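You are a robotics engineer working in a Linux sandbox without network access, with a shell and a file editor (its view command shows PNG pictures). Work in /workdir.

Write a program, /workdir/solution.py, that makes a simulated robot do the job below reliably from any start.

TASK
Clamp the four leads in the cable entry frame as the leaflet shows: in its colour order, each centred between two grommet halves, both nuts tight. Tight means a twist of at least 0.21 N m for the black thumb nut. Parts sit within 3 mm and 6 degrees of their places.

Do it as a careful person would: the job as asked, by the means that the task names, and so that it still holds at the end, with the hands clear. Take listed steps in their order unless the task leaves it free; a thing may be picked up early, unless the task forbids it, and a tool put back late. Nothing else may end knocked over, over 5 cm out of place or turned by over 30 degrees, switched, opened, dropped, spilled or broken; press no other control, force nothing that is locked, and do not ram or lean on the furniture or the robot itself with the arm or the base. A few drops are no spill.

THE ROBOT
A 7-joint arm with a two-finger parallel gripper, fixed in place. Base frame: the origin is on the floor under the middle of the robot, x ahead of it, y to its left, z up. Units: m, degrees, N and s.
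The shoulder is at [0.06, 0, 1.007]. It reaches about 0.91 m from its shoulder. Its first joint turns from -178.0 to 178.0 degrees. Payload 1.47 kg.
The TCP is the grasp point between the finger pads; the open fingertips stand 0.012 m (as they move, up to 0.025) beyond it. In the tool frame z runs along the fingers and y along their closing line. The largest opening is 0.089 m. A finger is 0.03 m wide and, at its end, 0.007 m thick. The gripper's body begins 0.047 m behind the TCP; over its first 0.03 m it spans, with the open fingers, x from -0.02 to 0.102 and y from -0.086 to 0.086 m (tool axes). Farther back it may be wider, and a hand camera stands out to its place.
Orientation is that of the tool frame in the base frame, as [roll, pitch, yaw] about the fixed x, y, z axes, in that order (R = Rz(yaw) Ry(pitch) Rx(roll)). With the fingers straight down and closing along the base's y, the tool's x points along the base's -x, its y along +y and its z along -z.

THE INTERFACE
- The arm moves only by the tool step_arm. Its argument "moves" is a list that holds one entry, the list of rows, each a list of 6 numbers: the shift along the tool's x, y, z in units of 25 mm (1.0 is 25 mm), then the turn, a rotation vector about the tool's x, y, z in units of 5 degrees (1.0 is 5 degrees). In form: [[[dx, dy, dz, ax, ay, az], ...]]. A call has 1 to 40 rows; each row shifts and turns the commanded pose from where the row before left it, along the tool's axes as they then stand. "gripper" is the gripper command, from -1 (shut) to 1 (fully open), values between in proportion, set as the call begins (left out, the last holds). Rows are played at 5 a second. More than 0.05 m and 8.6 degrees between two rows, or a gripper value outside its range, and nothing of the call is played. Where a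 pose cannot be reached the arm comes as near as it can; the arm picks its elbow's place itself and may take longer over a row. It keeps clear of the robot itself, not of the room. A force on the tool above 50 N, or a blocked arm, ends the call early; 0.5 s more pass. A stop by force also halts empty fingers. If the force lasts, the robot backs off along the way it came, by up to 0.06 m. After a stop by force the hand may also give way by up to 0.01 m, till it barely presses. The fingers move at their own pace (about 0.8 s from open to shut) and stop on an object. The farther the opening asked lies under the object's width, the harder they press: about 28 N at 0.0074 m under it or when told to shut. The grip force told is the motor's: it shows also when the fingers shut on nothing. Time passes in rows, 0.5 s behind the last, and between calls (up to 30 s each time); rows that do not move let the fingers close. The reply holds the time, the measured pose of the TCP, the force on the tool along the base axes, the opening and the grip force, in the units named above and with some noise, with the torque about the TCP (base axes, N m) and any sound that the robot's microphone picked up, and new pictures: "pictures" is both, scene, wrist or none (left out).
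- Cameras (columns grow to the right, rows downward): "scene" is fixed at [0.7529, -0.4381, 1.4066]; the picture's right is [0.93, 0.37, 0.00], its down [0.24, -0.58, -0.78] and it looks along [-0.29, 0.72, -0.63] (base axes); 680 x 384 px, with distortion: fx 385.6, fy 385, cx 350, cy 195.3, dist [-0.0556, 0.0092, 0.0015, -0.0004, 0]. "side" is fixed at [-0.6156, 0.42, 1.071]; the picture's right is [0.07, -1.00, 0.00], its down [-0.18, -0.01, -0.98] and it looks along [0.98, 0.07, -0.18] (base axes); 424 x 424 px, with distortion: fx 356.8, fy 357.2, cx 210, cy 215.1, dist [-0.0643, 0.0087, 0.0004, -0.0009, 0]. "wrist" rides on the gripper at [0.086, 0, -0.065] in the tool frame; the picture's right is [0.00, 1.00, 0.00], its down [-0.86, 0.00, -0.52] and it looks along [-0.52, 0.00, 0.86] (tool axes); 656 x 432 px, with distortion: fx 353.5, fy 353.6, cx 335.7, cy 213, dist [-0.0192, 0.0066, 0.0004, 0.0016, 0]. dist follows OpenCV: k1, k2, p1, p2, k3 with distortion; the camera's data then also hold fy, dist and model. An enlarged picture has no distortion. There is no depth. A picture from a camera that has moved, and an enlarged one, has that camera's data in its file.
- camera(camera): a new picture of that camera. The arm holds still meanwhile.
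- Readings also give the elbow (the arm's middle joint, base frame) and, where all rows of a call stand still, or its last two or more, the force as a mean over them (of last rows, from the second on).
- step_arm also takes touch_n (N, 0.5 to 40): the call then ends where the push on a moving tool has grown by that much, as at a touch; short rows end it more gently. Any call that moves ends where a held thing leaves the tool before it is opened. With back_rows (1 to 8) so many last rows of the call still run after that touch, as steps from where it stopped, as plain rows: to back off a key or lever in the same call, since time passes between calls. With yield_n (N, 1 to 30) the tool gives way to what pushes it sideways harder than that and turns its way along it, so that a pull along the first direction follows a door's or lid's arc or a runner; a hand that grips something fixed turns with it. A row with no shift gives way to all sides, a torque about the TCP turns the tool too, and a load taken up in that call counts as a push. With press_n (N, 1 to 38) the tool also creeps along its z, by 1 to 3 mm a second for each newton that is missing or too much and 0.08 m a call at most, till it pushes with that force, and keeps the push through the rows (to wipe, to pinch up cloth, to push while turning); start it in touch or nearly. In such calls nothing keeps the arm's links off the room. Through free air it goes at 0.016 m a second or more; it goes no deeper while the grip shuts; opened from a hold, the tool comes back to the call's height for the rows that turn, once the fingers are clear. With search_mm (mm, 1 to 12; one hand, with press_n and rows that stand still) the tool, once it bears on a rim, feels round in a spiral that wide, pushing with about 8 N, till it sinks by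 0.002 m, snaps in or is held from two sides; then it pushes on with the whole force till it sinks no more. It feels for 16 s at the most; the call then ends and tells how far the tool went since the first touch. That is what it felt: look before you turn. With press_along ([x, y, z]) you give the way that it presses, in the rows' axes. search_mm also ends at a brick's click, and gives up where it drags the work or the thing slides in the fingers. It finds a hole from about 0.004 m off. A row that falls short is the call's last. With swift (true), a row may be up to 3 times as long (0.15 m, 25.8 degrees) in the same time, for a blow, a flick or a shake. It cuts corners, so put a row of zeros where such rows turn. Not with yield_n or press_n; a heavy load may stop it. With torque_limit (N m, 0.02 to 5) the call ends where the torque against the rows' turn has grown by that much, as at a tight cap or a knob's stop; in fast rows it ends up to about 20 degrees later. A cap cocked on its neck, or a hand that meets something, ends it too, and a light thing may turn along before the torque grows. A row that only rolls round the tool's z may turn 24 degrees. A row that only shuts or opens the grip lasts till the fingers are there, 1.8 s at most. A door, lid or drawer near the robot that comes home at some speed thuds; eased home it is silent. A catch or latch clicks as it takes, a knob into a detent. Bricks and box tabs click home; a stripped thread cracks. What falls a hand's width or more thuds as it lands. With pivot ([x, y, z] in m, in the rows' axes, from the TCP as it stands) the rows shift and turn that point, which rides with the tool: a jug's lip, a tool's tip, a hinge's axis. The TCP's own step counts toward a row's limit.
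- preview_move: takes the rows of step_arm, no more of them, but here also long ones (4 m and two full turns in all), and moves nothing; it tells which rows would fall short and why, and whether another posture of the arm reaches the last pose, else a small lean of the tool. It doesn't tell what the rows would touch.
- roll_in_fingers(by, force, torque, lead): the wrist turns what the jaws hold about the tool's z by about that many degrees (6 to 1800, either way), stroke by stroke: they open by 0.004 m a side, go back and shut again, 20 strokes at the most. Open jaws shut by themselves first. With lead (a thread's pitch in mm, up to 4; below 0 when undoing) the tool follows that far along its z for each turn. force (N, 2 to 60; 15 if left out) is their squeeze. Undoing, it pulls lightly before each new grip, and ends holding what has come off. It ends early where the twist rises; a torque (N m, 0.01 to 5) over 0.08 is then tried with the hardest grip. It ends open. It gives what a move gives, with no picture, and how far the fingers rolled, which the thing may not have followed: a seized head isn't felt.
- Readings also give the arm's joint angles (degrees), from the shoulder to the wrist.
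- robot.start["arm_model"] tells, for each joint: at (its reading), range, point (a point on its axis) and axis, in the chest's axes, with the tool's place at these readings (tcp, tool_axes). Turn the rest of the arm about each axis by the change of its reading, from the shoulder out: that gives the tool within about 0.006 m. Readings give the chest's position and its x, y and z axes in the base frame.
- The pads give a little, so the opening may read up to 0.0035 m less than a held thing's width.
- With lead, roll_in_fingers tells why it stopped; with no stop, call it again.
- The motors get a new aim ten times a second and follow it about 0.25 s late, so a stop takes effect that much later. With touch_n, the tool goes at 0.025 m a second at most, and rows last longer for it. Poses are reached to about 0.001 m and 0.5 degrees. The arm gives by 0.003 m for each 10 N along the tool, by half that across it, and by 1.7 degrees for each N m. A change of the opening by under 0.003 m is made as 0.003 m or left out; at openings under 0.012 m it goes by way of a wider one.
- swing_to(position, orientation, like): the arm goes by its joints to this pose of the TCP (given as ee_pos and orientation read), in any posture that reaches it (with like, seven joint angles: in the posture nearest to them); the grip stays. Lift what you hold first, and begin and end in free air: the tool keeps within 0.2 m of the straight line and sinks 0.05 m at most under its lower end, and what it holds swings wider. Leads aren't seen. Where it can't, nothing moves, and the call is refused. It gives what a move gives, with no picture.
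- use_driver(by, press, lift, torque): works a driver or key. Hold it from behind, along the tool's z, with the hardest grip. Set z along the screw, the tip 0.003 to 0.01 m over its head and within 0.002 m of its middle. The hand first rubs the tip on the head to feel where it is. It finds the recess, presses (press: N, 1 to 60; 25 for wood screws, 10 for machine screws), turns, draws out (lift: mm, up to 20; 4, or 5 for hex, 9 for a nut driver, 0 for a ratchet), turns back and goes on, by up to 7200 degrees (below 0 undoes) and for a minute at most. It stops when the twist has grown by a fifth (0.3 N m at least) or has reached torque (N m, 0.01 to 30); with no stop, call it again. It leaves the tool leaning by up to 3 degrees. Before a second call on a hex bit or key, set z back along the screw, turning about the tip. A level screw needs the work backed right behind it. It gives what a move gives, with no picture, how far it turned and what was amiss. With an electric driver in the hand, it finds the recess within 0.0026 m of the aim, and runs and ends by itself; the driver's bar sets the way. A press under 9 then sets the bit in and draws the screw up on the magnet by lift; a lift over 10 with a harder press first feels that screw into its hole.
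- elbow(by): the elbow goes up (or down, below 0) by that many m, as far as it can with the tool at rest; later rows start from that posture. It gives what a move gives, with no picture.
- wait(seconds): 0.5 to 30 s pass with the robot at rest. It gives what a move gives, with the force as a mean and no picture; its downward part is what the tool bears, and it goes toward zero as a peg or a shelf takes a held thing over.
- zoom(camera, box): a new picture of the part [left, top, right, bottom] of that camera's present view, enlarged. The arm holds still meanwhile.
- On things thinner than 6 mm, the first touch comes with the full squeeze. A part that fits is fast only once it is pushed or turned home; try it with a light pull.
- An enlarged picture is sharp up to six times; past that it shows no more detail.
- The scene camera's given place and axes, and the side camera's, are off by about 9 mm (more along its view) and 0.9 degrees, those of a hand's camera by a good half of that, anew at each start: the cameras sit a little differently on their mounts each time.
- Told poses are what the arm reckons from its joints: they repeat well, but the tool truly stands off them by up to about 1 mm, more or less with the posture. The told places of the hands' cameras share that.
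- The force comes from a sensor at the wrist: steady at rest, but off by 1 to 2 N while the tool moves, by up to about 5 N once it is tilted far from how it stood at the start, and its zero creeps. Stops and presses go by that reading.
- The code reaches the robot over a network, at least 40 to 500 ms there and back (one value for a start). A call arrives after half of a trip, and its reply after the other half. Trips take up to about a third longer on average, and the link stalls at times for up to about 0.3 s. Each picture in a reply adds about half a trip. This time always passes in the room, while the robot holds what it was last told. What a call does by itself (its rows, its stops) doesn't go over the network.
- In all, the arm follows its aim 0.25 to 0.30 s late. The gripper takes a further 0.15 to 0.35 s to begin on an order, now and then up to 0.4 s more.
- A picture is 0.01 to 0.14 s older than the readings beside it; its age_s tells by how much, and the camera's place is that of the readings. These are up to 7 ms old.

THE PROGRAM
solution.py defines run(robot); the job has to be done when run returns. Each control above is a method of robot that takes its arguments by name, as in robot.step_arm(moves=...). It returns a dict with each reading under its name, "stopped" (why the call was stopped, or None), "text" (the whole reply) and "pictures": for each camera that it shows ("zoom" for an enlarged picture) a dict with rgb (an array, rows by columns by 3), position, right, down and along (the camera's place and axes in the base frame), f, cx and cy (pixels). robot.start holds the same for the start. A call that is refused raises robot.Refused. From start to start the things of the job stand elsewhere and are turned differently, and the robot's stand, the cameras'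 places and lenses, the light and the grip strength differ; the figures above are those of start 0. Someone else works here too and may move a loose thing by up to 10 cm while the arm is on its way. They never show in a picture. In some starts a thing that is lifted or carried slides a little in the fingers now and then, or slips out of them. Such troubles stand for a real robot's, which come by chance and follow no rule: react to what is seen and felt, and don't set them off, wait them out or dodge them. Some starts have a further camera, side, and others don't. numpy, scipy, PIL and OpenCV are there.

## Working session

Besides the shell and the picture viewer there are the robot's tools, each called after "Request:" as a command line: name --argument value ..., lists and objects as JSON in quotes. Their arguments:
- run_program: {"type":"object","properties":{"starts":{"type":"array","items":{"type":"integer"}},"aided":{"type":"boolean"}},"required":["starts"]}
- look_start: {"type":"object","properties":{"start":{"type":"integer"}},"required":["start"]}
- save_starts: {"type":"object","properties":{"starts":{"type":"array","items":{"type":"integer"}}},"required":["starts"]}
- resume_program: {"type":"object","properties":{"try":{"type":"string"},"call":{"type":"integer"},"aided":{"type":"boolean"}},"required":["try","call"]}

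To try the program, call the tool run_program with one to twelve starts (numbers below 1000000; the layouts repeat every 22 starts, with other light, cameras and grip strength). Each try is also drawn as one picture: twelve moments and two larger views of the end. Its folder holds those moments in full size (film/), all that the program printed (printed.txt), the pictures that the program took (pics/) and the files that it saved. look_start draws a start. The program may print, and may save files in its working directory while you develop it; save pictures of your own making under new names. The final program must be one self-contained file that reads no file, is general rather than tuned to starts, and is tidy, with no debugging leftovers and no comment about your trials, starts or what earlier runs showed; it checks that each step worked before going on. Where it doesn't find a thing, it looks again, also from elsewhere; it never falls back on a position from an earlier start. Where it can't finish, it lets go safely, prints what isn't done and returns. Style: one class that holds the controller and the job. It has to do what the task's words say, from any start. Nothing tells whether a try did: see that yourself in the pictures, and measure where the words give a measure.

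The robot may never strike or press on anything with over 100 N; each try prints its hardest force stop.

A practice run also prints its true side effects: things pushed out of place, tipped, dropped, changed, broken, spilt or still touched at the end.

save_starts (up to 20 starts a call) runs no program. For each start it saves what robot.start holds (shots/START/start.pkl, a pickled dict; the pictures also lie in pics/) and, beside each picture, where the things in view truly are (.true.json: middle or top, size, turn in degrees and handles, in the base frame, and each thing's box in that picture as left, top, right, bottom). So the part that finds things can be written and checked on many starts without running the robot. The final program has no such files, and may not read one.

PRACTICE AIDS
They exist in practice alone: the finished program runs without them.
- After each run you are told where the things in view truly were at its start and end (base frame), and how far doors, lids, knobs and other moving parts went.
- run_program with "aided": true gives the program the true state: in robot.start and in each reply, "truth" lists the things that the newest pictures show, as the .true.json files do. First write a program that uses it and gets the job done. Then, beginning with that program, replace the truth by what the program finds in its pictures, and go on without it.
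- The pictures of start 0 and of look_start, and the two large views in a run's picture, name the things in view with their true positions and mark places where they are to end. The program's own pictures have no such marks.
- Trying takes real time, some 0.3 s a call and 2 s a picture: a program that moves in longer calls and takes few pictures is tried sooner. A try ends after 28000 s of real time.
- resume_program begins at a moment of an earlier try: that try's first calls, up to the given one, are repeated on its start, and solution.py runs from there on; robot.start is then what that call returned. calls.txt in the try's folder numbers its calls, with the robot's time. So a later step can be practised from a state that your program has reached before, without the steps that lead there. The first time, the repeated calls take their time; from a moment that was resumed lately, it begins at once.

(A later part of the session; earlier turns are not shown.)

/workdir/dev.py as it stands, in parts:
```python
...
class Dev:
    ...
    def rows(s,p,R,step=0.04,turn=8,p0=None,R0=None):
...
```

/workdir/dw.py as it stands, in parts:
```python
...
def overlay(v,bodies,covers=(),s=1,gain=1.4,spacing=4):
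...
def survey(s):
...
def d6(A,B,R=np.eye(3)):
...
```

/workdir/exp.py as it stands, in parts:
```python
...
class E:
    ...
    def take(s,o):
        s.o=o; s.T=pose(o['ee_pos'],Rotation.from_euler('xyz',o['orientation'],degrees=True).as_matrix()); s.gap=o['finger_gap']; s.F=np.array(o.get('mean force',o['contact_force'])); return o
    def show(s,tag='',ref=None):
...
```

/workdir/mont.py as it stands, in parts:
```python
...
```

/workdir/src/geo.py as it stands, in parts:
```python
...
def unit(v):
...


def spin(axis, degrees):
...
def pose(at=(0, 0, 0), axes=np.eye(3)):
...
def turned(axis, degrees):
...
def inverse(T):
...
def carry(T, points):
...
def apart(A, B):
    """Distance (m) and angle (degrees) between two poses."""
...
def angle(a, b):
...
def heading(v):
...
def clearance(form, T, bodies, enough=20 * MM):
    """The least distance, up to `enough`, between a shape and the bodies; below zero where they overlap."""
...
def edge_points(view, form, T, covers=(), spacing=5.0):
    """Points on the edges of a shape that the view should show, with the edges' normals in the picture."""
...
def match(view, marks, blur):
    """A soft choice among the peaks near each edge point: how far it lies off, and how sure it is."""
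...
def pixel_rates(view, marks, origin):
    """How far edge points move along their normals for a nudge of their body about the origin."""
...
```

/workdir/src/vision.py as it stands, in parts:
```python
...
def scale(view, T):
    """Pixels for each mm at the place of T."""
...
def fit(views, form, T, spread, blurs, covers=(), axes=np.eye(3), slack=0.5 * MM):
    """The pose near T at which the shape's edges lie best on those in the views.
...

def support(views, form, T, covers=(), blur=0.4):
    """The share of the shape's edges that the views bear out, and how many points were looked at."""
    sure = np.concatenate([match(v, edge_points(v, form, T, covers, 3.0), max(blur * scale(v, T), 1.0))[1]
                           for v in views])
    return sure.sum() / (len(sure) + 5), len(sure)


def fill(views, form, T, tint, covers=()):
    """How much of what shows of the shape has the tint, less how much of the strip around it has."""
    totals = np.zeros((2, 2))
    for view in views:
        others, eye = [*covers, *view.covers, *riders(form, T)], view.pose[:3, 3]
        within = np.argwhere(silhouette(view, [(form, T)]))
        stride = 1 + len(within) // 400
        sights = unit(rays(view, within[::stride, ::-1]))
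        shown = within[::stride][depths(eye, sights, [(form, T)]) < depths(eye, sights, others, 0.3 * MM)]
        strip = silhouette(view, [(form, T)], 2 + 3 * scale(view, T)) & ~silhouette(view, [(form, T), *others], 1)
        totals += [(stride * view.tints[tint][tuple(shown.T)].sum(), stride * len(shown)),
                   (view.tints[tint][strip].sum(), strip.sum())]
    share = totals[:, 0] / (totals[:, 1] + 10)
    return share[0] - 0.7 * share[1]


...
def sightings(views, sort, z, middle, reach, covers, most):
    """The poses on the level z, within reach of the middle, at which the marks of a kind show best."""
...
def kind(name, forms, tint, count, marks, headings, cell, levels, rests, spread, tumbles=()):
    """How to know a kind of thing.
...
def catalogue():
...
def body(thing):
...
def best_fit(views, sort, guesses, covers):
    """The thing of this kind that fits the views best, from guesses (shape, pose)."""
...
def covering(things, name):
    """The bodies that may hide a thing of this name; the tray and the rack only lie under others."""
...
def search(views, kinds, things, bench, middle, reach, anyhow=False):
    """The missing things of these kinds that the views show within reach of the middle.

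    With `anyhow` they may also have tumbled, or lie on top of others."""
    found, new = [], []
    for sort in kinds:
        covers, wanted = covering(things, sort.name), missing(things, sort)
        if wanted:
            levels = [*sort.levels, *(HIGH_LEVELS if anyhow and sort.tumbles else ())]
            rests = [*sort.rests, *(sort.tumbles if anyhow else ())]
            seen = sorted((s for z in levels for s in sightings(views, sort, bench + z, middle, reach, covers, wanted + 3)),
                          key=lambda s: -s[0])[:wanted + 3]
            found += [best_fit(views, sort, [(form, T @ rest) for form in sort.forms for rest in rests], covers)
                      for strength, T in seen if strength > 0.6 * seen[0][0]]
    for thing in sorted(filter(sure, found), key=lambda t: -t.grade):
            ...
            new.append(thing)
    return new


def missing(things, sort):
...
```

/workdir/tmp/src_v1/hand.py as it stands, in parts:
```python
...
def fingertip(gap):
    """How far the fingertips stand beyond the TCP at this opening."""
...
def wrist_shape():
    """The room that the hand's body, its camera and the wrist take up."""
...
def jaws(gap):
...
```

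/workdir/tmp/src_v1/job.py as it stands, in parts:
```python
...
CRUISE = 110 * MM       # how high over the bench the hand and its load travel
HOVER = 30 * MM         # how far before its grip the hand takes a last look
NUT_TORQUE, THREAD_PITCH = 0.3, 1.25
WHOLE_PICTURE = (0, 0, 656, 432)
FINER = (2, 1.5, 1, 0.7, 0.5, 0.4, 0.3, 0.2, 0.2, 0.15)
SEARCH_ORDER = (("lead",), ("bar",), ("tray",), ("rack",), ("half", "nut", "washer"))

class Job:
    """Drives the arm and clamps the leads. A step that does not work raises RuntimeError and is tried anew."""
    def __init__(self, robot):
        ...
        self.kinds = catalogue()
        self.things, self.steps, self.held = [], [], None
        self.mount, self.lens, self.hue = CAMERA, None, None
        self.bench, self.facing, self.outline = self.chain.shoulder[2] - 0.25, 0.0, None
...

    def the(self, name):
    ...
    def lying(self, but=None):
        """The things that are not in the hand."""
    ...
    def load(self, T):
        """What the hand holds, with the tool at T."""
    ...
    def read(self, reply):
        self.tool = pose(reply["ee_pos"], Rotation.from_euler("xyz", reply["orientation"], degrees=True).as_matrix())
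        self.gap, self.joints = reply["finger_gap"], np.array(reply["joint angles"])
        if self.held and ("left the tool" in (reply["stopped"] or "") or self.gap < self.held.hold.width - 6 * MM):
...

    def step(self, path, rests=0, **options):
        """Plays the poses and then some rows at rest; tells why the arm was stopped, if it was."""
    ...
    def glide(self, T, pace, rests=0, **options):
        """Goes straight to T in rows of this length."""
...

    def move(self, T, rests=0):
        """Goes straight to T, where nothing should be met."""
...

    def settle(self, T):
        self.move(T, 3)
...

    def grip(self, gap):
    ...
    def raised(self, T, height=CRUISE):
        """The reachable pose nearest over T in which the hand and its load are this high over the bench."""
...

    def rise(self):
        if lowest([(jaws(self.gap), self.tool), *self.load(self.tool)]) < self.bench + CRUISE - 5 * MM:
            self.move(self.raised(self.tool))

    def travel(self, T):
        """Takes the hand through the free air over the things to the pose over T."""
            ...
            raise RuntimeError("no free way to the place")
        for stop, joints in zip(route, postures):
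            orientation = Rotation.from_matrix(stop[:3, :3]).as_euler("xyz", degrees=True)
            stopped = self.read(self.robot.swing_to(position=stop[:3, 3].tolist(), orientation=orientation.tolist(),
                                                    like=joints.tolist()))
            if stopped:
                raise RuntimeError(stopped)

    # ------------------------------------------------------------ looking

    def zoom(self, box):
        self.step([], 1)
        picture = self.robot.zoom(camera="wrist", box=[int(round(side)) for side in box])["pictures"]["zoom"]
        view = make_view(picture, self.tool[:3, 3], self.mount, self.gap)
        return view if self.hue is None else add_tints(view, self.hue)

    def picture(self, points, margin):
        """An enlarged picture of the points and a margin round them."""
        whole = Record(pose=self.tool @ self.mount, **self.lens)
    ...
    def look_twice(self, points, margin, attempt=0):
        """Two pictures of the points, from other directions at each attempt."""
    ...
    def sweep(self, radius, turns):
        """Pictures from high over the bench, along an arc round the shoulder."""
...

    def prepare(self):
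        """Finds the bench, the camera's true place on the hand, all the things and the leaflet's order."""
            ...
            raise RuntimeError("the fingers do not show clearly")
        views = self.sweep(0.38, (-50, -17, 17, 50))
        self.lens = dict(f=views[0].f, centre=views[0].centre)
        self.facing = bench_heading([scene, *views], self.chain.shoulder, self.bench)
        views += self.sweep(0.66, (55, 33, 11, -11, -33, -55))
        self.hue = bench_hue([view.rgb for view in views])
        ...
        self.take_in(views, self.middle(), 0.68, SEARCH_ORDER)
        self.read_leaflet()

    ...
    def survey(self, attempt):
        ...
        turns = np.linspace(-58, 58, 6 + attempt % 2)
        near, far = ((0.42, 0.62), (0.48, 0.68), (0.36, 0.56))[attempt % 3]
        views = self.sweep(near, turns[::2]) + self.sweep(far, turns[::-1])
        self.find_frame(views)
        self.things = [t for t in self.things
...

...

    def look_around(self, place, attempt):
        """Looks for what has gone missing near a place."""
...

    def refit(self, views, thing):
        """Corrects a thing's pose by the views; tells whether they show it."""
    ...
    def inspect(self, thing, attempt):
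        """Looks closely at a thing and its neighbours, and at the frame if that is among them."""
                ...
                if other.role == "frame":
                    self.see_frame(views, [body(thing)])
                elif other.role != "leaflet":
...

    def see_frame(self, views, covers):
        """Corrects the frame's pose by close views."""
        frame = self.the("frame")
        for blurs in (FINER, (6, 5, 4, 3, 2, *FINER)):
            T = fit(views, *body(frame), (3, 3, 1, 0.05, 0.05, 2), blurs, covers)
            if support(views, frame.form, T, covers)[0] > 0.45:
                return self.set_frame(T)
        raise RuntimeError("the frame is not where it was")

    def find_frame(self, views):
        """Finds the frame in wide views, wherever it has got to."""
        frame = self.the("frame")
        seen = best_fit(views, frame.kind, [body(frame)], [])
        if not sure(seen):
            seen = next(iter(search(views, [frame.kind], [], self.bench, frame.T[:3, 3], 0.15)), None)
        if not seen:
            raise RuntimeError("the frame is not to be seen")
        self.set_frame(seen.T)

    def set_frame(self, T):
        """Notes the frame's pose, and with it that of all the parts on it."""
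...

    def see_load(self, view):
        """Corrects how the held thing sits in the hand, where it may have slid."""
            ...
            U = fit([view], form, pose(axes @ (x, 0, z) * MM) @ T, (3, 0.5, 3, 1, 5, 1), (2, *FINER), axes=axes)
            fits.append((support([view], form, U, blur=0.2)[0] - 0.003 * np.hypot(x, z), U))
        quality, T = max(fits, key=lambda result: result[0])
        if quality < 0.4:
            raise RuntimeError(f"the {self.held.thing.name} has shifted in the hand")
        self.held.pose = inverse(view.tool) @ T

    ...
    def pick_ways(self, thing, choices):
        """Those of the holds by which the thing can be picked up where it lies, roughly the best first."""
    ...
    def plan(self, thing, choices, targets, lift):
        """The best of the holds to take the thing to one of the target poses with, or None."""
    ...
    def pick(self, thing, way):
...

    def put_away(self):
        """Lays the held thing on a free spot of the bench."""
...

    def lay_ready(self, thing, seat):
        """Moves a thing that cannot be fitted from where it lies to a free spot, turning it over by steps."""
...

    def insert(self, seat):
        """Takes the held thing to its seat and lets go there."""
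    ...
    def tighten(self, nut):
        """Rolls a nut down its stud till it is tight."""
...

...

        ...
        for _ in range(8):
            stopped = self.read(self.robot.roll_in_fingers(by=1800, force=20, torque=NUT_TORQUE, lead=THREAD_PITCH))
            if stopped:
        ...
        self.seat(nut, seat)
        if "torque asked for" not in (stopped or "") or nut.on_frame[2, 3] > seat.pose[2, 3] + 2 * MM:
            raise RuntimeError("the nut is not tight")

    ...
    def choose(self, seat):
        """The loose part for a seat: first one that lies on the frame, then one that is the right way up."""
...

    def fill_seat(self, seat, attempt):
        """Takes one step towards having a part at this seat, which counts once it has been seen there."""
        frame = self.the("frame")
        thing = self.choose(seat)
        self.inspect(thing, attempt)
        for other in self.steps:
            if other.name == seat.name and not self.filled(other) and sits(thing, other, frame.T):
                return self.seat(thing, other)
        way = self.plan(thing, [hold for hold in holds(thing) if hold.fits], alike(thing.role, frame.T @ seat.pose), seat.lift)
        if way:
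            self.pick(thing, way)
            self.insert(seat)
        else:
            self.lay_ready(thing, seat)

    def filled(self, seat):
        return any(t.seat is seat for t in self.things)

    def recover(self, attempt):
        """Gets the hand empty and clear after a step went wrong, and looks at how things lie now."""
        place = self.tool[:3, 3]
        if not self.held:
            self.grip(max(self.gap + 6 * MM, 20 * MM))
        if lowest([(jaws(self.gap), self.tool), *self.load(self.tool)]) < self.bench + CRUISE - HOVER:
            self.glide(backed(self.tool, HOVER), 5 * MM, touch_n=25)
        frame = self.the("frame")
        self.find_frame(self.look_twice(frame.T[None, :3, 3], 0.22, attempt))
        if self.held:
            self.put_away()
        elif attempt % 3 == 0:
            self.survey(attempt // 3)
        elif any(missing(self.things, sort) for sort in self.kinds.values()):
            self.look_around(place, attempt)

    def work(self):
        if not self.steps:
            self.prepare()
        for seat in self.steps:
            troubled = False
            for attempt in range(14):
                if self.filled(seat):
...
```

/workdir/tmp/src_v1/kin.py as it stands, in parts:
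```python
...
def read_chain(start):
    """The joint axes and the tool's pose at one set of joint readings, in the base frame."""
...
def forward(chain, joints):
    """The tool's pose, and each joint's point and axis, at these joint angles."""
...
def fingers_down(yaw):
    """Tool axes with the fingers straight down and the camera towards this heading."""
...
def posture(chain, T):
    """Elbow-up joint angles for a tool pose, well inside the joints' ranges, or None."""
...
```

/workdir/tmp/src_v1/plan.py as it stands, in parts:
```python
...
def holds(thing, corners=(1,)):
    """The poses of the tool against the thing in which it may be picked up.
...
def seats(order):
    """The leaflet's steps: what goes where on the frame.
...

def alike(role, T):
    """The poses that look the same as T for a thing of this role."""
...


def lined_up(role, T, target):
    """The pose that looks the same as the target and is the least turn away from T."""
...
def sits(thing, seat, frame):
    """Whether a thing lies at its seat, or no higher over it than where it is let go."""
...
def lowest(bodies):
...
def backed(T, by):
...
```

```bash
cd /workdir && python3 - <<'E'
p='src/vision.py'; s=open(p).read()
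a=s.index('def support('); b=s.index('def fill(')
s=s[:a]+'''def support(views, form, T, covers=(), blur=0.4):
    """The share of the shape's edges that the views bear out: of all, and of those that face the worst way."""
    sure, rates = [], []
    for view in views:
        marks = edge_points(view, form, T, covers, 3.0)
        sure.append(match(view, marks, max(blur * scale(view, T), 1.0))[1])
        rates.append(unit(pixel_rates(view, marks, T[:3, 3])[:, :3])[:, :2])
    sure, rates = np.concatenate(sure), np.vstack(rates)
    worst = np.linalg.eigvals(np.linalg.solve(rates.T @ rates + 3 * np.eye(2), rates.T * sure @ rates)).real.min()
    return sure.sum() / (len(sure) + 5), worst


'''+s[b:]
open(p,'w').write(s)
E
sed -i "s/out.append(.*/out.append('err %5.1f z %4.1f s%.2f w%.2f'%(apart(T,T0)[0]\/MM,(T[2,3]-T0[2,3])\/MM,*support(vs,F.form,T,cov)))/; s/print(cc,.*/print(cc,'%.2f %.2f'%support(vs,F.form,T0,cov))/" t_a.py; python3 t_a.py
```

```text
(64,) 0.67 0.66
    | (48, 0, 0) | err  49.2 z  3.0 s0.50 w0.26 | err  48.3 z  0.7 s0.51 w0.24
    | (-48, 0, 0) | err  47.9 z  0.1 s0.63 w0.63 | err  48.0 z  0.1 s0.63 w0.63
    | (10, 0, 0) | err   8.5 z -0.0 s0.54 w0.20 | err   7.9 z -0.0 s0.56 w0.22
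    | (0, 10, 0) | err   9.9 z -3.4 s0.15 w0.13 | err   0.0 z  0.0 s0.67 w0.67
    | (0, -20, 0) | err  17.2 z  0.9 s0.28 w0.13 | err  17.0 z -0.5 s0.28 w0.19
    | (24, 0, 0) | err  22.1 z  0.0 s0.49 w0.18 | err  20.3 z  0.1 s0.49 w0.19
    | (5, 5, 3) | err   3.0 z -0.2 s0.60 w0.22 | err   0.0 z  0.0 s0.67 w0.67
    | (-4, 2, 0) | err   0.0 z  0.0 s0.67 w0.67 | err   0.0 z  0.0 s0.67 w0.67
    | (0, 0, 10) | err   5.5 z -1.3 s0.21 w0.20 | err  11.7 z -0.6 s0.23 w0.22
    | (0, 4, 0) | err   4.8 z  4.4 s0.61 w0.55 | err   0.0 z  0.0 s0.67 w0.67
    | (30, 30, 20) | err  41.3 z  1.6 s0.26 w0.22 | err  38.9 z  0.0 s0.49 w0.21
(67,) 0.71 0.70
    | (48, 0, 0) | err  48.0 z -0.1 s0.57 w0.26 | err  48.0 z -0.1 s0.57 w0.27
    | (-48, 0, 0) | err  48.0 z  0.1 s0.60 w0.61 | err  48.0 z  0.1 s0.60 w0.61
    | (10, 0, 0) | err  11.0 z -0.0 s0.59 w0.19 | err  11.9 z -0.0 s0.59 w0.22
    | (0, 10, 0) | err  19.0 z -13.4 s0.11 w0.10 | err   0.0 z -0.0 s0.71 w0.69
    | (0, -20, 0) | err  18.3 z -3.7 s0.27 w0.17 | err  18.9 z -4.1 s0.27 w0.17
    | (24, 0, 0) | err  25.2 z  0.0 s0.57 w0.19 | err  24.0 z -0.0 s0.57 w0.18
    | (5, 5, 3) | err   6.5 z  0.0 s0.60 w0.08 | err   0.0 z  0.0 s0.71 w0.70
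    | (-4, 2, 0) | err   0.0 z -0.0 s0.71 w0.69 | err   0.0 z -0.0 s0.71 w0.69
    | (0, 0, 10) | err   9.0 z -3.2 s0.17 w0.16 | err   0.0 z  0.0 s0.71 w0.70
    | (0, 4, 0) | err   0.0 z -0.0 s0.71 w0.69 | err   0.0 z  0.0 s0.71 w0.70
    | (30, 30, 20) | err  42.8 z  4.1 s0.32 w0.24 | err  37.5 z -0.0 s0.58 w0.15
(177,) 0.54 0.53
    | (48, 0, 0) | err  47.0 z -2.8 s0.48 w0.34 | err  46.6 z -4.6 s0.50 w0.34
    | (-48, 0, 0) | err  48.0 z  0.1 s0.50 w0.50 | err  48.0 z  0.1 s0.49 w0.49
    | (10, 0, 0) | err  10.6 z  0.2 s0.48 w0.35 | err  10.5 z  0.2 s0.48 w0.33
    | (0, 10, 0) | err  22.9 z -17.9 s0.17 w0.14 | err   0.0 z -0.0 s0.54 w0.53
    | (0, -20, 0) | err  18.8 z -3.9 s0.28 w0.20 | err  19.0 z -4.0 s0.27 w0.22
    | (24, 0, 0) | err  22.6 z -0.0 s0.44 w0.25 | err  22.5 z -0.0 s0.44 w0.25
    | (5, 5, 3) | err   8.1 z  0.1 s0.47 w0.27 | err   0.0 z  0.0 s0.54 w0.54
    | (-4, 2, 0) | err   0.7 z  0.1 s0.53 w0.43 | err   0.0 z  0.0 s0.54 w0.54
    | (0, 0, 10) | err   7.7 z -4.8 s0.21 w0.20 | err  14.7 z -7.9 s0.25 w0.24
    | (0, 4, 0) | err   5.0 z -4.7 s0.42 w0.40 | err   0.0 z -0.0 s0.54 w0.53
    | (30, 30, 20) | err  38.5 z -4.0 s0.28 w0.24 | err  34.7 z -4.5 s0.44 w0.27
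(96, 99) 0.42 0.40
    | (48, 0, 0) | err  47.6 z  0.1 s0.31 w0.24 | err  47.6 z  0.1 s0.31 w0.24
    | (-48, 0, 0) | err  48.0 z  0.1 s0.35 w0.34 | err  48.0 z  0.1 s0.35 w0.33
    | (10, 0, 0) | err   9.9 z  0.2 s0.28 w0.15 | err   5.4 z  0.2 s0.29 w0.11
    | (0, 10, 0) | err  10.7 z -2.3 s0.12 w0.10 | err   0.0 z  0.0 s0.42 w0.40
    | (0, -20, 0) | err  24.2 z -11.3 s0.15 w0.11 | err  23.7 z -10.3 s0.16 w0.12
    | (24, 0, 0) | err  23.4 z  0.2 s0.26 w0.12 | err  19.3 z  0.2 s0.29 w0.19
    | (5, 5, 3) | err   2.8 z  0.3 s0.33 w0.19 | err   0.0 z  0.0 s0.42 w0.40
    | (-4, 2, 0) | err   1.5 z  0.1 s0.35 w0.25 | err   0.0 z  0.0 s0.42 w0.40
    | (0, 0, 10) | err   2.3 z  1.5 s0.16 w0.15 | err   8.4 z  0.1 s0.19 w0.18
    | (0, 4, 0) | err   1.4 z  1.2 s0.53 w0.52 | err   0.0 z  0.0 s0.42 w0.40
    | (30, 30, 20) | err  41.5 z  0.2 s0.16 w0.16 | err  36.5 z  1.3 s0.30 w0.17
```

```bash
cd /workdir && tail -12 runs/023_start6/exc.txt; tail -8 runs/023_start1/exc.txt; tail -5 runs/023_start6/log.txt;  tail -12 runs/023_start1/log.txt; cat t_plan.py t_find.py; cat runs/022_start1/log.txt | grep -c STOP; grep -h "STOP\| at " runs/022_start1/log.txt | head -50
```

```text
Traceback (most recent call last):
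  File "/workdir/tracer.py", line 48, in go
    try: getattr(j,main)()
         ~~~~~~~~~~~~~~~^^
  File "/workdir/src/job.py", line 594, in work
    raise RuntimeError("gave up")
RuntimeError: gave up
  File "/workdir/tracer.py", line 13, in g
    o=f(**k); st.calls+=1; st.t=o.get('time_s',st.t); st.last=o
           ~~~~~~~~~~~~^^
Refused: it found no way there; nothing moved
c1257 STOP step_arm stopped in row 7: touch
c1257    at [-72.    0.8  46.6]
c1262 STOP step_arm stopped in row 5: touch
c1262    at [-71.6  -0.4  46.7]
c1262 !TROUBLE insert the blue half does not go in
c368 load half 0.03 0.01 -0.11 0.13 -0.04 0.00 s0.63 n534 gap 32.8
c368 frame d 0.17 -0.22 0.04 0.01 0.00 0.05 z 0.30 s0.65 n1212
c373 STOP step_arm stopped in row 8: touch
c373    at [-71.6   0.5  62.8]
c378 STOP step_arm stopped in row 5: touch
c378    at [-72.8   0.5  62.9]
c381 STOP step_arm stopped in row 6: touch
c381    at [-72.2   0.9  63.1]
c386 STOP step_arm stopped in row 7: touch
c386    at [-72.5  -0.3  62.8]
c386 !TROUBLE insert the blue half does not go in
c386 !recover 5
from dw import *
st=pickle.load(open('shots/6/start.pkl','rb'))
order=[('orange lead','blue half'),('yellow lead','black half'),('green lead','blue half'),('white lead','black half')]
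for s in [int(a) for a in sys.argv[1:]] or range(22):
    j=Job(Record(start=st)); j.things=things_of(s); t0=time.time(); out=[]
    for t in j.things:
        t.seat=None
        if t.role in('washer','nut','half') and angle(t.T[:3,2]*np.sign(t.T[2,2]),Z)<18: t.T=lined_up('washer',t.T,pose(t.T[:3,3]))
        if t.role in('washer','nut'): t.T[2,3]+=0.001
    F=j.the('frame').T
    for seat in seats(order):
        c=[t for t in j.things if t.name==seat.name and not t.seat and (t.role!='half' or t.T[2,2]*seat.pose[2,2]>0)]
        if not c: out.append('none'); continue
        t=c[0]; p=j.plan(t,alike(t.role,F@seat.pose),lambda h:h.fits,lift=0.007*(t.role=='nut'))
        r=100*np.linalg.norm(t.T[:2,3]-[.06,0])
        if p:
            a,b=angle((t.T@p.hold.pose)[:3,2],-Z),angle((p.target@p.hold.pose)[:3,2],-Z)
            if max(a,b)>9 or p.opening-p.hold.width<.01: out.append('%s r%.0f %.0f/%.0f%s'%(t.role,r,a,b,' tight'*int(p.opening-p.hold.width<.01)))
        else:
            w=next(j.pick_ways(t),None); out.append('%s r%.0f PARK %s'%(t.role,r,'%.0f'%angle((t.T@w.hold.pose)[:3,2],-Z) if w else 'IMPOSSIBLE'))
        t.seat=seat; t.T=F@seat.pose
    print(s,'%.0fs'%(time.time()-t0),'; '.join(out),flush=True)
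from dw import *
for s in [int(a) for a in sys.argv[1:]] or range(22):
    vs=survey(s); t0=time.time(); mid=np.array([0.06,0,0])+spin(Z,HEAD[s])@[0.5,0,0]
    things=search(vs,[],0.74,mid,0.68)
    def d(t): return '%s r%.0f z%.0f t%.0f'%(t.name[:2],100*np.linalg.norm(t.T[:2,3]-[.06,0]),(t.T[2,3]-.74)*1e3,angle(t.T[:3,2],Z))
    print(s,'%.0fs'%(time.time()-t0),'missing',[n for n in catalogue() if missing(things,n)],'weak',[(t.name,round(float(t.grade),2)) for t in things if t.grade<(1 if t.role=='rack' else 1.27)],'up',[int(sum(t.T[2,2]>0 for t in things if t.name==n)) for n in('blue half','black half')],'|'.join(d(t) for t in things if t.role in('bar','nut','washer')),'thick',''.join(sorted(t.name[0] for t in things if t.role=='lead' and t.form.high[0]>.009)),flush=True)
    pickle.dump([(t.name,0 if t.form is catalogue()[t.name].forms[0] else 1,t.T) for t in things],open(f'tmp/things{s}.pk','wb'))
2
c  51 t    70    plan 0.1s lean 0/0 extra 12 cost 5 pinch 0 at [ 0.  0. -3.]
c  68 t   102      at [ 0.1 -0.  37.2]
c  69 t   108      at [-0.1  0.  -0.7]
c  69 t   108    release at [-72.1   0.   28.3] F [-0.7 -0.9  2.8]
c  80 t   122    plan 0.0s lean 0/0 extra 12 cost 3 pinch 0 at [ 0.  0. -3.]
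c  99 t   156      at [-0.1  0.  38.1]
c 100 t   162      at [ 0.   0.  -0.5]
c 100 t   162    release at [-24.    0.   28.5] F [-1.  -1.   3.5]
c 111 t   176    plan 0.0s lean 0/0 extra 12 cost 7 pinch 0 at [ 0.  0. -3.]
c 131 t   213      at [ 0.  -0.1 37.9]
c 132 t   219      at [-0.2 -0.1 -0.8]
c 132 t   219    release at [23.8 -0.1 28.2] F [-0.8 -1.4  4.1]
c 143 t   233    plan 0.1s lean 16/16 extra 12 cost 36 pinch 0 at [7.7 0.  0.5]
c 163 t   268      at [-0.1 -0.4 37.4]
c 164 t   274      at [-0.3 -0.4 -0.3]
c 164 t   274    release at [71.7 -0.4 28.7] F [ 1.  -0.9  0.8]
c 175 t   289    plan 0.1s lean 0/0 extra 12 cost 2 pinch 0 at [ 0. 60. -6.]
c 195 t   324      at [-0.5  0.5  9.6]
c 196 t   326      at [-0.3  0.1 -0.8]
c 196 t   326    release at [-72.3   0.1  37.2] F [ 0.9 -0.6 -0.8]
c 207 t   341    plan 0.1s lean 0/0 extra 12 cost 2 pinch 0 at [ 0. 60. -6.]
c 225 t   372      at [0.  0.1 9. ]
c 226 t   374      at [-0.1  0.2  0.6]
c 226 t   374    release at [-24.1   0.2  38.6] F [ 0.7 -0.5 -0.2]
c 237 t   388    plan 0.0s lean 0/0 extra 12 cost 4 pinch 0 at [ 0. 60. -6.]
c 260 t   428      at [-1.  -0.   8.8]
c 261 t   430      at [-0.5  0.1 -0.2]
c 261 t   430    release at [23.5  0.1 37.8] F [ 0.7 -0.4 -0.8]
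c 272 t   446    plan 0.0s lean 0/0 extra 12 cost 2 pinch 0 at [ 0. 60. -6.]
c 292 t   480      at [-0.2  0.1  9.9]
c 293 t   482      at [-0.4  0.6  1. ]
c 293 t   482    release at [71.6  0.6 39. ] F [ 0.3 -0.6  1.6]
c 304 t   495    plan 0.0s lean 0/0 extra 12 cost 4 pinch 0 at [ 0.   0.  -1.5]
c 324 t   532      at [ 0.5 -0.3 20.2]
c 325 t   535      at [ 0.1  0.1 -0.5]
c 325 t   535    release at [-71.9   0.1  46.5] F [ 0.8 -0.6  0.6]
c 336 t   548    plan 0.0s lean 0/0 extra 12 cost 3 pinch 0 at [ 0.   0.  -1.5]
c 358 t   586      at [-0.6  0.1 19.5]
c 359 t   589    STOP step_arm stopped in row 8: touch
c 359 t   589      at [-0.3  0.  15.4]
c 360 t   590      at [ 0.   0.1 17.5]
c 361 t   594      at [-0.1  0.1 -0.8]
c 361 t   594    release at [-24.1   0.1  46.2] F [ 0.8 -0.1  1.9]
c 372 t   608    plan 0.0s lean 0/0 extra 12 cost 3 pinch 0 at [ 0.   0.  -1.5]
c 385 t   632    STOP step_arm stopped in row 9: the held thing left the tool
```

```bash
cd /workdir && python3 - <<'E'
p='src/job.py'; s=open(p).read()
def rep(a,b,new):
    global s
    i=s.index(a); k=s.index(b,i+1) if b else len(s); s=s[:i]+new+s[k:]
def sub(a,b):
    global s
    assert s.count(a)==1,(a,s.count(a)); s=s.replace(a,b)

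sub("self.things, self.steps, self.held = [], [], None","self.things, self.steps, self.held = [], [], None\n        self.reviewed, self.tightened = False, 0")
rep("    def rise(self):","    def travel(",'''    def rise(self):
        if lowest([(jaws(self.gap), self.tool), *self.load(self.tool)]) < self.bench + CRUISE - 5 * MM:
            self.expect(self.glide(self.raised(self.tool), 15 * MM))

''')
rep("    def move(self, T, rests=0):","    def settle(",'''    @staticmethod
    def expect(stopped):
        if stopped:
            raise RuntimeError(stopped)

    def move(self, T, rests=0):
        """Goes straight to T, where nothing should be met."""
        self.expect(self.glide(T, 10 * MM, rests, touch_n=12))

''')
rep("        for stop, joints in zip(route, postures):","    # ------------------------------------------------------------ looking",'''        for stop, joints in zip(route, postures):
            self.swing(stop, joints)

    def swing(self, T, joints):
        """Goes by the joints to a posture, or else along the same way in rows."""
        orientation = Rotation.from_matrix(T[:3, :3]).as_euler("xyz", degrees=True)
        try:
            reply = self.robot.swing_to(position=T[:3, 3].tolist(), orientation=orientation.tolist(), like=joints.tolist())
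        except self.robot.Refused:
            postures = np.linspace(self.joints, joints, 2 + int(np.abs(joints - self.joints).sum() / 3))[1:]
            for first in range(0, len(postures), 36):
                self.expect(self.step([forward(self.chain, q)[0] for q in postures[first:first + 36]]))
            self.move(T)
        else:
            self.expect(self.read(reply))

''')
rep("    def see_frame(","    def find_frame(",'''    def see_frame(self, views, covers):
        """Corrects the frame's pose by close views."""
        frame = self.the("frame")
        level = pose((*frame.T[:2, 3], self.bench), spin(Z, heading(frame.T[:3, 0])))
        fits = []
        for shift in (None, 0, 8, -8, 16, -16):
            T = level if shift is None else fit(views, frame.form, level @ pose(shift * MM * X),
                                                (6, 6, 0.02, 0.01, 0.01, 3), (6, 5, 4, 3, 2), covers)
            T = fit(views, frame.form, T, (3, 3, 1, 0.05, 0.05, 2), FINER, covers)
            fits.append((support(views, frame.form, T, covers)[1] - 0.02 * abs(T[2, 3] - self.bench) / MM, T))
            quality, T = max(fits, key=lambda result: result[0])
            if shift is not None and quality > 0.45:
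                break
        if quality < 0.33:
            raise RuntimeError("the frame is not where it was")
        self.set_frame(T)

''')
sub("fits.append((support([view], form, U, blur=0.2)[0] - 0.003","fits.append((np.mean(support([view], form, U, blur=0.2)) - 0.003")
sub("if quality < 0.4:\n            raise RuntimeError(f\"the {self.held","if quality < 0.36:\n            raise RuntimeError(f\"the {self.held")
rep("    def fill_seat(",None,'''    def fill_seat(self, seat, attempt):
        """Takes one step towards having a part at this seat, which counts once it has been seen there."""
        frame = self.the("frame")
        thing = self.choose(seat)
        self.inspect(thing, attempt)
        if self.accept(thing):
            return
        above = [t for t in self.things if t.seat and rests_on(t.seat, seat)]
        if above:
            top = max(above, key=lambda t: t.T[2, 3])
            self.seat(top, None)
            return self.lay_ready(top, seat)
        way = self.plan(thing, [hold for hold in holds(thing) if hold.fits], alike(thing.role, frame.T @ seat.pose), seat.lift)
        if not way:
            return self.lay_ready(thing, seat)
        self.pick(thing, way)
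        self.insert(seat)
        view = self.picture(carry(thing.T, thing.form.corners), 25 * MM)
        self.see_frame([view], [body(thing)])
        if self.refit([view], thing):
            self.accept(thing)

    def accept(self, thing):
        """Notes that a thing is fitted, if it lies at an empty seat of its kind."""
        for seat in self.unfilled():
            if seat.name == thing.name and sits(thing, seat, self.the("frame").T):
                self.seat(thing, seat)
        return thing.seat is not None

    def unfilled(self):
        return [seat for seat in self.steps if not any(t.seat is seat for t in self.things)]

    def misplaced(self, roles):
        """Looks over the frame and tells which of the fitted parts of these roles are not seen at their seats."""
        frame = self.the("frame")
        views = self.look_twice(carry(frame.T, frame.form.corners), 50 * MM)
        self.see_frame(views, [])
        return [t for t in self.things if t.seat and t.role in roles
                and not (self.refit(views, t) and sits(t, t.seat, frame.T))]

    def recover(self, attempt):
        """Gets the hand empty and clear after a step went wrong, and looks at how things lie now."""
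        place = self.tool[:3, 3]
        self.get_clear()
        frame = self.the("frame")
        self.find_frame(self.look_twice(frame.T[None, :3, 3], 0.22, attempt))
        self.reviewed = False
        if self.held:
            self.put_away()
        elif attempt % 3 == 2:
            self.survey(attempt // 3)
        elif any(missing(self.things, sort) for sort in self.kinds.values()):
            self.look_around(place, attempt)

    def get_clear(self):
        if not self.held:
            self.grip(max(self.gap + 6 * MM, 20 * MM))
        if lowest([(jaws(self.gap), self.tool), *self.load(self.tool)]) < self.bench + CRUISE - HOVER:
            self.glide(backed(self.tool, HOVER), 5 * MM, touch_n=25)
        self.rise()

    def advance(self, attempt):
        """Takes the next step of the job."""
        seats_left = self.unfilled()
        if not self.steps:
            self.prepare(attempt)
        elif seats_left and seats_left[0].name == "bar" and not self.reviewed:
            for lead in self.misplaced(["lead"]):
                self.seat(lead, None)
            self.reviewed = True
        elif seats_left:
            self.fill_seat(seats_left[0], attempt)
        else:
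            self.tighten([t for t in self.things if t.role == "nut"][self.tightened % 2])
            self.tightened += 1

    def progress(self):
        return bool(self.steps) + len(self.steps) - len(self.unfilled()) + self.tightened

    def work(self):
        """Goes through the steps till the job is done or a step has failed too often."""
        best, attempt, trouble = 0, 0, None
        while self.tightened < TIGHTENINGS and attempt < MOST_ATTEMPTS:
            try:
                if trouble and self.steps:
                    self.recover(attempt)
                trouble = None
                self.advance(attempt)
            except (RuntimeError, self.robot.Refused) as error:
                trouble = error
            best, attempt = (self.progress(), 0) if self.progress() > best else (best, attempt + 1)
        self.finish(trouble)

    def finish(self, trouble):
        """Leaves the hand empty and clear, and prints what is not done."""
        undone = [f"the {seat.name} at {seat.pose[0, 3] / MM:.0f} mm is not fitted" for seat in self.unfilled()]
        if self.tightened < TIGHTENINGS:
            undone.append(f"the nuts are not tight ({trouble or 'too many tries'})")
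        try:
            self.get_clear()
            if self.held:
                self.put_away()
            if not undone:
                undone = [f"the {t.name} may be out of place" for t in self.misplaced(["lead", "bar", "nut"])]
            self.rise()
        except (RuntimeError, self.robot.Refused) as error:
            undone.append(str(error))
        print("Not done: " + "; ".join(undone) if undone else "Done.")
''')
sub('NUT_TORQUE, THREAD_PITCH = 0.3, 1.25\n','NUT_TORQUE, THREAD_PITCH = 0.3, 1.25\nTIGHTENINGS = 3         # one nut, the other, and the first once more\nMOST_ATTEMPTS = 16\n')
sub("def prepare(self):","def prepare(self, attempt):")
sub("views = self.sweep(0.38, (-50, -17, 17, 50))","near, far = RINGS[attempt % 3]\n        views = self.sweep(near, (-50, -17, 17, 50))")
sub("views += self.sweep(0.66, (55,","views += self.sweep(far, (55,")
sub("near, far = ((0.42, 0.62), (0.48, 0.68), (0.36, 0.56))[attempt % 3]","near, far = RINGS[(attempt + 1) % 3]")
sub('WHOLE_PICTURE =','RINGS = ((0.38, 0.66), (0.42, 0.62), (0.35, 0.56))      # how far from the shoulder the bench is looked over\nWHOLE_PICTURE =')
open(p,'w').write(s)

p='src/plan.py'; s=open(p).read()
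sub("def alike(",'''def rests_on(upper, lower):
    """Whether a part at one seat is in the way of the other seat."""
    x, _, z = upper.pose[:3, 3] - lower.pose[:3, 3]
    return z > MM and (abs(x) < MM or "bar" in (upper.name, lower.name))


def alike(''')
open(p,'w').write(s)

p='src/vision.py'; s=open(p).read()
sub("""        covers, wanted = covering(things, sort.name), missing(things, sort)
""","""        covers, wanted = covering(things, sort.name), missing(things, sort)
        masks = [body(t) for t in things if t.kind.tint == sort.tint or t.role == "lead"] if anyhow else covers
""")
sub("sightings(views, sort, bench + z, middle, reach, covers, wanted + 3)","sightings(views, sort, bench + z, middle, reach, masks, wanted + 3)")
open(p,'w').write(s)
E
cat > tracer.py <<'E'
"""dev only: logs and overlays round the Job's methods"""
from dw import *
import dw, traceback
class Tr: pass
class Abort(Exception): pass
def install(robot, maxtrouble):
    os.makedirs('ov',exist_ok=True); log=open('log.txt','w',buffering=1); st=Tr(); st.calls=0; st.t=0; st.truth=None; st.t0=time.time(); st.troubles=0
    def say(*a): print(f'c{st.calls} t{st.t:.0f}',*a,file=log)
    class R:
        Refused=robot.Refused; start=robot.start
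        def __getattr__(s,n):
            f=getattr(robot,n)
            def g(**k):
                try: o=f(**k)
                except robot.Refused as e: say('!REFUSED',n,e,k if n=='swing_to' else '',st.joints); raise
                st.calls+=1; st.t=o.get('time_s',st.t)
                if 'ee_pos' in o: st.before,st.last=getattr(st,'last',o),o; st.joints=o['joint angles']
                if o.get('truth'): st.truth=o['truth']
                if o.get('stopped'): say(('' if 'as much as was asked' in o['stopped'] or 'torque asked' in o['stopped'] else '!')+'STOP',n,o['stopped'].replace('the force on the tool changed by as much as was asked','touch').split('; the commanded')[0][:130])
                if 'sound' in o.get('text','') or 'heard' in o.get('text',''): say('!SOUND',[l for l in o['text'].split('\n') if 'sound' in l or 'heard' in l])
                if n=='roll_in_fingers': say('roll',o.get('fingers rolled'),o.get('strokes'),o['ee_pos'],o['joint angles'][-1],o['torque'])
                return o
            return g
    def ov(tag,view,bodies,covers=()):
        cv2.imwrite(f'ov/{st.calls:04d}_{tag}.jpg',overlay(view,bodies,covers,gain=1.6),[1,90])
    def wrap(name,before=None,after=None):
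        f=getattr(Job,name)
        def g(j,*a,**k):
            b=before(j,*a,**k) if before else None
            try: r=f(j,*a,**k)
            except RuntimeError as e:
                if not getattr(e,'told',0):
                    say('!TROUBLE',name,str(e).split('; the comm')[0]); e.told=1; st.troubles+=1; st.save()
                    if st.troubles>=maxtrouble: raise Abort()
                raise
            if after: after(j,r,b,*a,**k)
            return r
        setattr(Job,name,g)
    st.say,st.ov,st.wrap=say,ov,wrap
    import hooks; hooks.add(st,dw)
    return R(),st
def save(j,f):
    d={k:v for k,v in vars(j).items() if k!='robot'}; pickle.dump(d,open(f,'wb'))
def go(robot,state=None,main=None,maxtrouble=5,maxtime=2600):
    r,st=install(robot,maxtrouble); st.maxtime=maxtime
    if state:
        j=Job.__new__(Job); vars(j).update(pickle.load(open(state,'rb'))); j.robot=r; st.calls=int(state.split('_')[-1][:-3]); st.last=robot.start
        if 'ee_pos' in robot.start: j.read({**robot.start,'stopped':None})
    else: j=Job(r)
    st.save=lambda: (save(j,f'state_{st.calls}.pk'),pickle.dump(st.meta,open('meta.pk','wb')))
    try: main(j,st) if main else j.work()
    except Abort: print('ABORT')
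    except Exception as e: open('exc.txt','w').write(traceback.format_exc()); print('EXC',repr(e))
    st.save()
    print('fitted',sum(bool(t.seat) for t in j.things),'tight',j.tightened,'calls',st.calls,'t',st.t,'real %.0f cpu %.0f'%(time.time()-st.t0,time.process_time()),'troubles',st.troubles)
def only(keep,tighten=True):
    """a main that fits only these seats"""
    def main(j,st):
        j.prepare(0); j.steps=[j.steps[i] for i in keep]; j.reviewed=True
        if not tighten: Job.tighten=lambda j,n:None
        j.work()
    return main
E
cat > hooks.py <<'E'
from dw import *
def add(st,dw):
    say,ov,wrap=st.say,st.ov,st.wrap
    def desc(j,t): return '%s r%.0f a%.0f z%.1f t%.0f'%(t.name,100*np.linalg.norm(t.T[:2,3]-[.06,0]),heading(t.T[:3,3]-[.06,0,0]),(t.T[2,3]-j.bench)/MM,angle(t.T[:3,2],Z))
    def miss(j): return [n for n,k in j.kinds.items() if missing(j.things,k)]
    def a_zoom(j,v,b,box): st.view=v; st.meta[st.calls]=dict(tool=v.tool,gap=v.gap,held=j.held and (j.held.thing.name,j.held.pose),things=[(t.name,t.kind.forms.index(t.form) if len(t.kind.forms)>1 and t.form.high[0]>1 else int(t.role=='lead' and t.form.high[0]<.009),t.T,bool(t.seat)) for t in j.things])
    st.meta={}; wrap('zoom',after=a_zoom)
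    def a_prep(j,r,b,*a): say('!bench',round(j.bench,4),'facing',round(j.facing),'missing',miss(j),'weak',[(t.name,round(float(t.grade),2)) for t in j.things if t.grade<1.25 and t.role not in('rack','tray')]); st.save()
    wrap('prepare',after=a_prep)
    def a_take(j,r,b,*a,**k):
        new=[t for t in j.things if not any(t is u for u in b)]
        if j.steps and len(new)<4: say('!found',[desc(j,t)+' g%.2f'%t.grade for t in new],'missing',miss(j))
    wrap('take_in',lambda j,*a,**k:list(j.things),a_take)
    wrap('seat',after=lambda j,r,b,t,s:s and (say('SEAT',t.name,d6(lined_up(t.role,t.on_frame,s.pose),t.on_frame)),st.save()))
    def b_refit(j,views,t):
        s=best_fit(views,t.kind,[body(t)],covering(j.lying(but=t),t.name)); return t.T,s.grade
    def a_refit(j,r,b,views,t):
        say(('!'*int(b[1]<1.25 and t.role not in('rack','tray'))+'refit' if r else '!refit failed'),len(views),desc(j,t),'g%.2f'%b[1],'d',d6(b[0],lined_up(t.role,b[0],t.T)))
        cv2.imwrite(f'ov/{st.calls:04d}_refit_{t.role}.jpg',np.hstack([overlay(v,[body(t)],covering(j.lying(but=t),t.name),gain=1.6) for v in views[:2]]))
    wrap('refit',b_refit,a_refit)
    def a_plan(j,w,b,t,*a,**k):
        say(('' if w and w.cost<45 else '!')+'plan %s %.1fs'%(t.name,time.time()-b),w and 'lean %.0f/%.0f extra %.0f cost %.0f pinch %d at %s'%(angle((t.T@w.hold.pose)[:3,2],-Z),angle((w.target@w.hold.pose)[:3,2],-Z),(w.opening-w.hold.width)/MM,w.cost,w.hold.pinch,(carry(w.hold.pose,[0,0,fingertip(w.hold.width)])/MM).round(1)))
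    wrap('plan',lambda *a,**k:time.time(),a_plan)
    def a_pick(j,r,b,t,w):
        say('picked d',d6(b,t.T),'gap %.1f'%(j.gap/MM)); ov('pick',st.view,[body(t)])
    wrap('pick',lambda j,t,w:t.T,a_pick)
    def a_load(j,r,b,v):
        s=support([v],*j.load(v.tool)[0],blur=.2); say(('!' if np.mean(s)<.48 or apart(b,j.held.pose)[0]>2*MM else '')+'load',j.held.thing.role,d6(b,j.held.pose),'s%.2f w%.2f'%s,'gap %.1f'%(j.gap/MM))
    wrap('see_load',lambda j,v:j.held.pose,a_load)
    def a_frame(j,r,b,vs,c):
        F=j.the('frame'); s=support(vs,*body(F),c); say(('!' if apart(b,F.T)[0]>2.5*MM or s[1]<.42 else '')+'frame d',d6(b,F.T,b[:3,:3]),'z %.2f'%((F.T[2,3]-j.bench)/MM),'s%.2f w%.2f'%s)
        if j.held: ov('frame',vs[0],[body(F)]+list(c),[])
    wrap('see_frame',lambda j,*a:j.the('frame').T,a_frame)
    def a_ff(j,r,b,vs): say('!find_frame d',d6(b,j.the('frame').T,b[:3,:3]))
    wrap('find_frame',lambda j,*a:j.the('frame').T,a_ff)
    def wrench(j):
        R=j.the('frame').T[:3,:3]; o,b=st.last,st.before; F=np.subtract(o['contact_force'],b['contact_force']); M=np.subtract(o['torque'],b['torque'])
        M=M+np.cross(j.tool[:3,3]-(j.tool@j.held.pose)[:3,3],F); return 'F',(F@R).round(1),'M',(M@R*1000).round()
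    def a_glide(j,r,b,*a,**k):
        if r and j.held: say('   at',(carry(inverse(j.the('frame').T),(j.tool@j.held.pose)[:3,3])/MM).round(1),*wrench(j))
    wrap('glide',None,a_glide)
    def b_rel(j): say('release at',(carry(inverse(j.the('frame').T),(j.tool@j.held.pose)[:3,3])/MM).round(1),*wrench(j))
    wrap('release',b_rel)
    for n in ('survey','look_around','recover','put_away','lay_ready','tighten'): wrap(n,lambda j,*a,n=n,**k:say(('' if n=='tighten' else '!')+n,*[x for x in a if isinstance(x,int)]))
    def b_adv(j,a):
        import tracer
        if st.t>st.maxtime or a>7: raise tracer.Abort()
    wrap('advance',b_adv)
    for n in ('insert','read_leaflet','travel','move','fill_seat','inspect'): wrap(n)
E
cat > solution.py <<'E'
import sys; sys.path.insert(0,'/workdir')
import tracer
def run(robot):
    tracer.go(robot,main=tracer.only([12,13,14,15,16]),maxtrouble=3)
E
cat > t_plan.py <<'E'
from dw import *
st=pickle.load(open('shots/6/start.pkl','rb'))
order=[('orange lead','blue half'),('yellow lead','black half'),('green lead','blue half'),('white lead','black half')]
K=catalogue()
def things_of(s): return [Record(name=n,role=K[n].role,kind=K[n],form=K[n].forms[i],T=T,seat=None) for n,i,T in pickle.load(open(f'/workdir/tmp/things{s}.pk','rb'))]
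for s in [int(a) for a in sys.argv[1:]] or range(22):
    j=Job(Record(start=st)); j.things=things_of(s); j.bench=j.the('frame').T[2,3]; t0=time.time(); out=[]
    for t in j.things:
        if t.role in('washer','nut','half') and angle(t.T[:3,2]*np.sign(t.T[2,2]),Z)<18: t.T=lined_up('washer',t.T,pose(t.T[:3,3]))
        if t.role in('washer','nut'): t.T[2,3]+=0.001
    F=j.the('frame').T
    for seat in seats(order):
        c=[t for t in j.things if t.name==seat.name and not t.seat and (t.role!='half' or t.T[2,2]*seat.pose[2,2]>0)]
        if not c: out.append('none'); continue
        t=c[0]; p=j.plan(t,[h for h in holds(t) if h.fits],alike(t.role,F@seat.pose),seat.lift)
        r=100*np.linalg.norm(t.T[:2,3]-[.06,0])
        if p:
            a,b=angle((t.T@p.hold.pose)[:3,2],-Z),angle((p.target@p.hold.pose)[:3,2],-Z)
            if max(a,b)>9 or p.opening-p.hold.width<.01: out.append('%s r%.0f %.0f/%.0f%s'%(t.role,r,a,b,' tight'*int(p.opening-p.hold.width<.01)))
        else:
            w=next(j.pick_ways(t,holds(t)),None); out.append('%s r%.0f PARK %s'%(t.role,r,'%.0f'%angle((t.T@w.hold.pose)[:3,2],-Z) if w else 'IMPOSSIBLE'))
        t.seat=seat; t.T=F@seat.pose
    for x in STUDS:
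        pl=carry(F,np.array([x,0,87])*MM); T=pose(pl,fingers_down(heading(pl-j.chain.shoulder))); q=posture(j.chain,T)
        c=min(min(clearance(f,T@turned(Z,a),[body(j.the('leaflet'))],0.1) for f in (wrist_shape(),jaws(.04))) for a in range(0,360,15))
        out.append('stud r%.0f q4 %s c%.0f'%(100*np.linalg.norm(pl[:2]-[.06,0]),q is not None and round(q[3]),c/MM))
    print(s,'; '.join(out),flush=True)
E
python3 t_plan.py
```

```text
0 lead r77 PARK 15; bar r74 17/0; nut r76 16/16; stud r55 q4 109 c100; stud r72 q4 False c38
1 half r76 16/16; stud r61 q4 90 c65; stud r48 q4 125 c100
2 half r76 16/16; bar r75 12/0; washer r59 0/24; stud r45 q4 133 c100; stud r61 q4 90 c62
3 stud r44 q4 134 c100; stud r43 q4 137 c97
4 nut r79 24/24; stud r53 q4 114 c100; stud r73 q4 False c63
5 washer r57 9/24; stud r58 q4 99 c100; stud r53 q4 115 c100
6 stud r46 q4 129 c100; stud r66 q4 72 c39
7 stud r31 q4 159 c100; stud r51 q4 118 c96
8 stud r50 q4 119 c57; stud r30 q4 161 c100
9 nut r82 32/32; stud r60 q4 93 c78; stud r40 q4 142 c100
10 half r80 24/24; washer r61 8/24; nut r82 24/24; stud r60 q4 96 c71; stud r39 q4 144 c100
11 half r74 PARK 8; washer r50 7/24; stud r39 q4 144 c100; stud r52 q4 116 c72
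12 stud r53 q4 113 c100; stud r49 q4 123 c100
13 nut r78 16/16; stud r45 q4 132 c100; stud r45 q4 131 c100
14 stud r46 q4 129 c72; stud r44 q4 134 c80
15 washer r60 2/24; stud r59 q4 97 c49; stud r48 q4 124 c100
16 bar r79 17/16; nut r80 24/24; stud r41 q4 140 c100; stud r61 q4 91 c71
17 lead r53 16/16; bar r58 1/0 tight; stud r46 q4 129 c100; stud r47 q4 126 c100
18 bar r61 14/0; none; stud r37 q4 148 c100; stud r57 q4 102 c26
19 washer r49 5/24; stud r34 q4 154 c100; stud r54 q4 111 c45
20 lead r74 22/24; stud r54 q4 110 c100; stud r52 q4 115 c100
21 half r68 16/16 tight; stud r36 q4 150 c100; stud r56 q4 105 c94
```

```bash
cd /workdir && cat > t_a.py <<'E'
from dw import *
st=pickle.load(open('shots/6/start.pkl','rb')); ch=read_chain(st); print(ch.range.T, ch.shoulder)
T,P,A=forward(ch,np.zeros(7)); print(P, T[:3,3])
for z in (0.827,0.86,0.9,0.76):
    out=[]
    for r in np.arange(0.68,0.75,0.005):
        q=posture(ch,pose((0.06+r,0,z),fingers_down(0))); out.append((round(r,3),None if q is None else round(q[3])))
    print(z,[f'{a}:{b}' for a,b in out if b])
K=catalogue()
for s in (0,4):
    F=[T for n,i,T in pickle.load(open(f'/workdir/tmp/things{s}.pk','rb')) if n=='frame'][0]
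    print(s,[np.linalg.norm(carry(F,np.array([x,0,87])*MM)[:2]-[.06,0]) for x in (-101,-72,72,101)],F[2,3])
for s in (0,1,2,3,4,5,6):
    try: print(s,read_chain(pickle.load(open(f'shots/{s}/start.pkl','rb'))).shoulder)
    except Exception as e: print(e)
E
python3 t_a.py; ls shots
```

```text
[[-175. -116. -175.   -3. -175.  -95. -175.]
 [ 175.  118.  175.  181.  175.  178.  175.]] [0.0599 0.0001 1.0069]
[[ 0.0599  0.0001  1.0069]
 [ 0.0599  0.0001  1.0069]
 [ 0.0599  0.0002  1.2999]
 [ 0.1124  0.0001  1.2999]
 [ 0.0349  0.0001  1.6424]
 [ 0.0349  0.0001  1.6424]
 [-0.0411  0.      1.7394]] [-0.0412 -0.      1.8892]
0.827 ['0.68:64', '0.685:61', '0.69:59', '0.695:56', '0.7:52', '0.705:49', '0.71:44', '0.715:39', '0.72:30']
0.86 ['0.68:62', '0.685:59', '0.69:56', '0.695:53', '0.7:49', '0.705:45', '0.71:40', '0.715:32']
0.9 ['0.68:57', '0.685:54', '0.69:51', '0.695:47', '0.7:42', '0.705:36']
0.76 ['0.68:66', '0.685:63', '0.69:61', '0.695:58', '0.7:55', '0.705:51', '0.71:48', '0.715:43', '0.72:37']
0 [np.float64(0.5473379699373506), np.float64(0.5717192084310161), np.float64(0.6980357733520725), np.float64(0.7242733646630501)] 0.7397598418861291
4 [np.float64(0.526370440188008), np.float64(0.554902893678894), np.float64(0.6971529289214141), np.float64(0.7258839819279337)] 0.7391161199598686
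0 [0.0599 0.0001 1.0069]
1 [0.0601 0.0001 1.0072]
2 [0.06   0.     1.0071]
3 [ 0.06   -0.      1.0069]
4 [ 0.0601 -0.0001  1.0069]
5 [0.06   0.0001 1.0069]
6 [0.0599 0.0001 1.0069]
0
1
10
11
12
13
14
15
16
17
18
19
2
20
21
28
3
4
5
6
7
8
9
```

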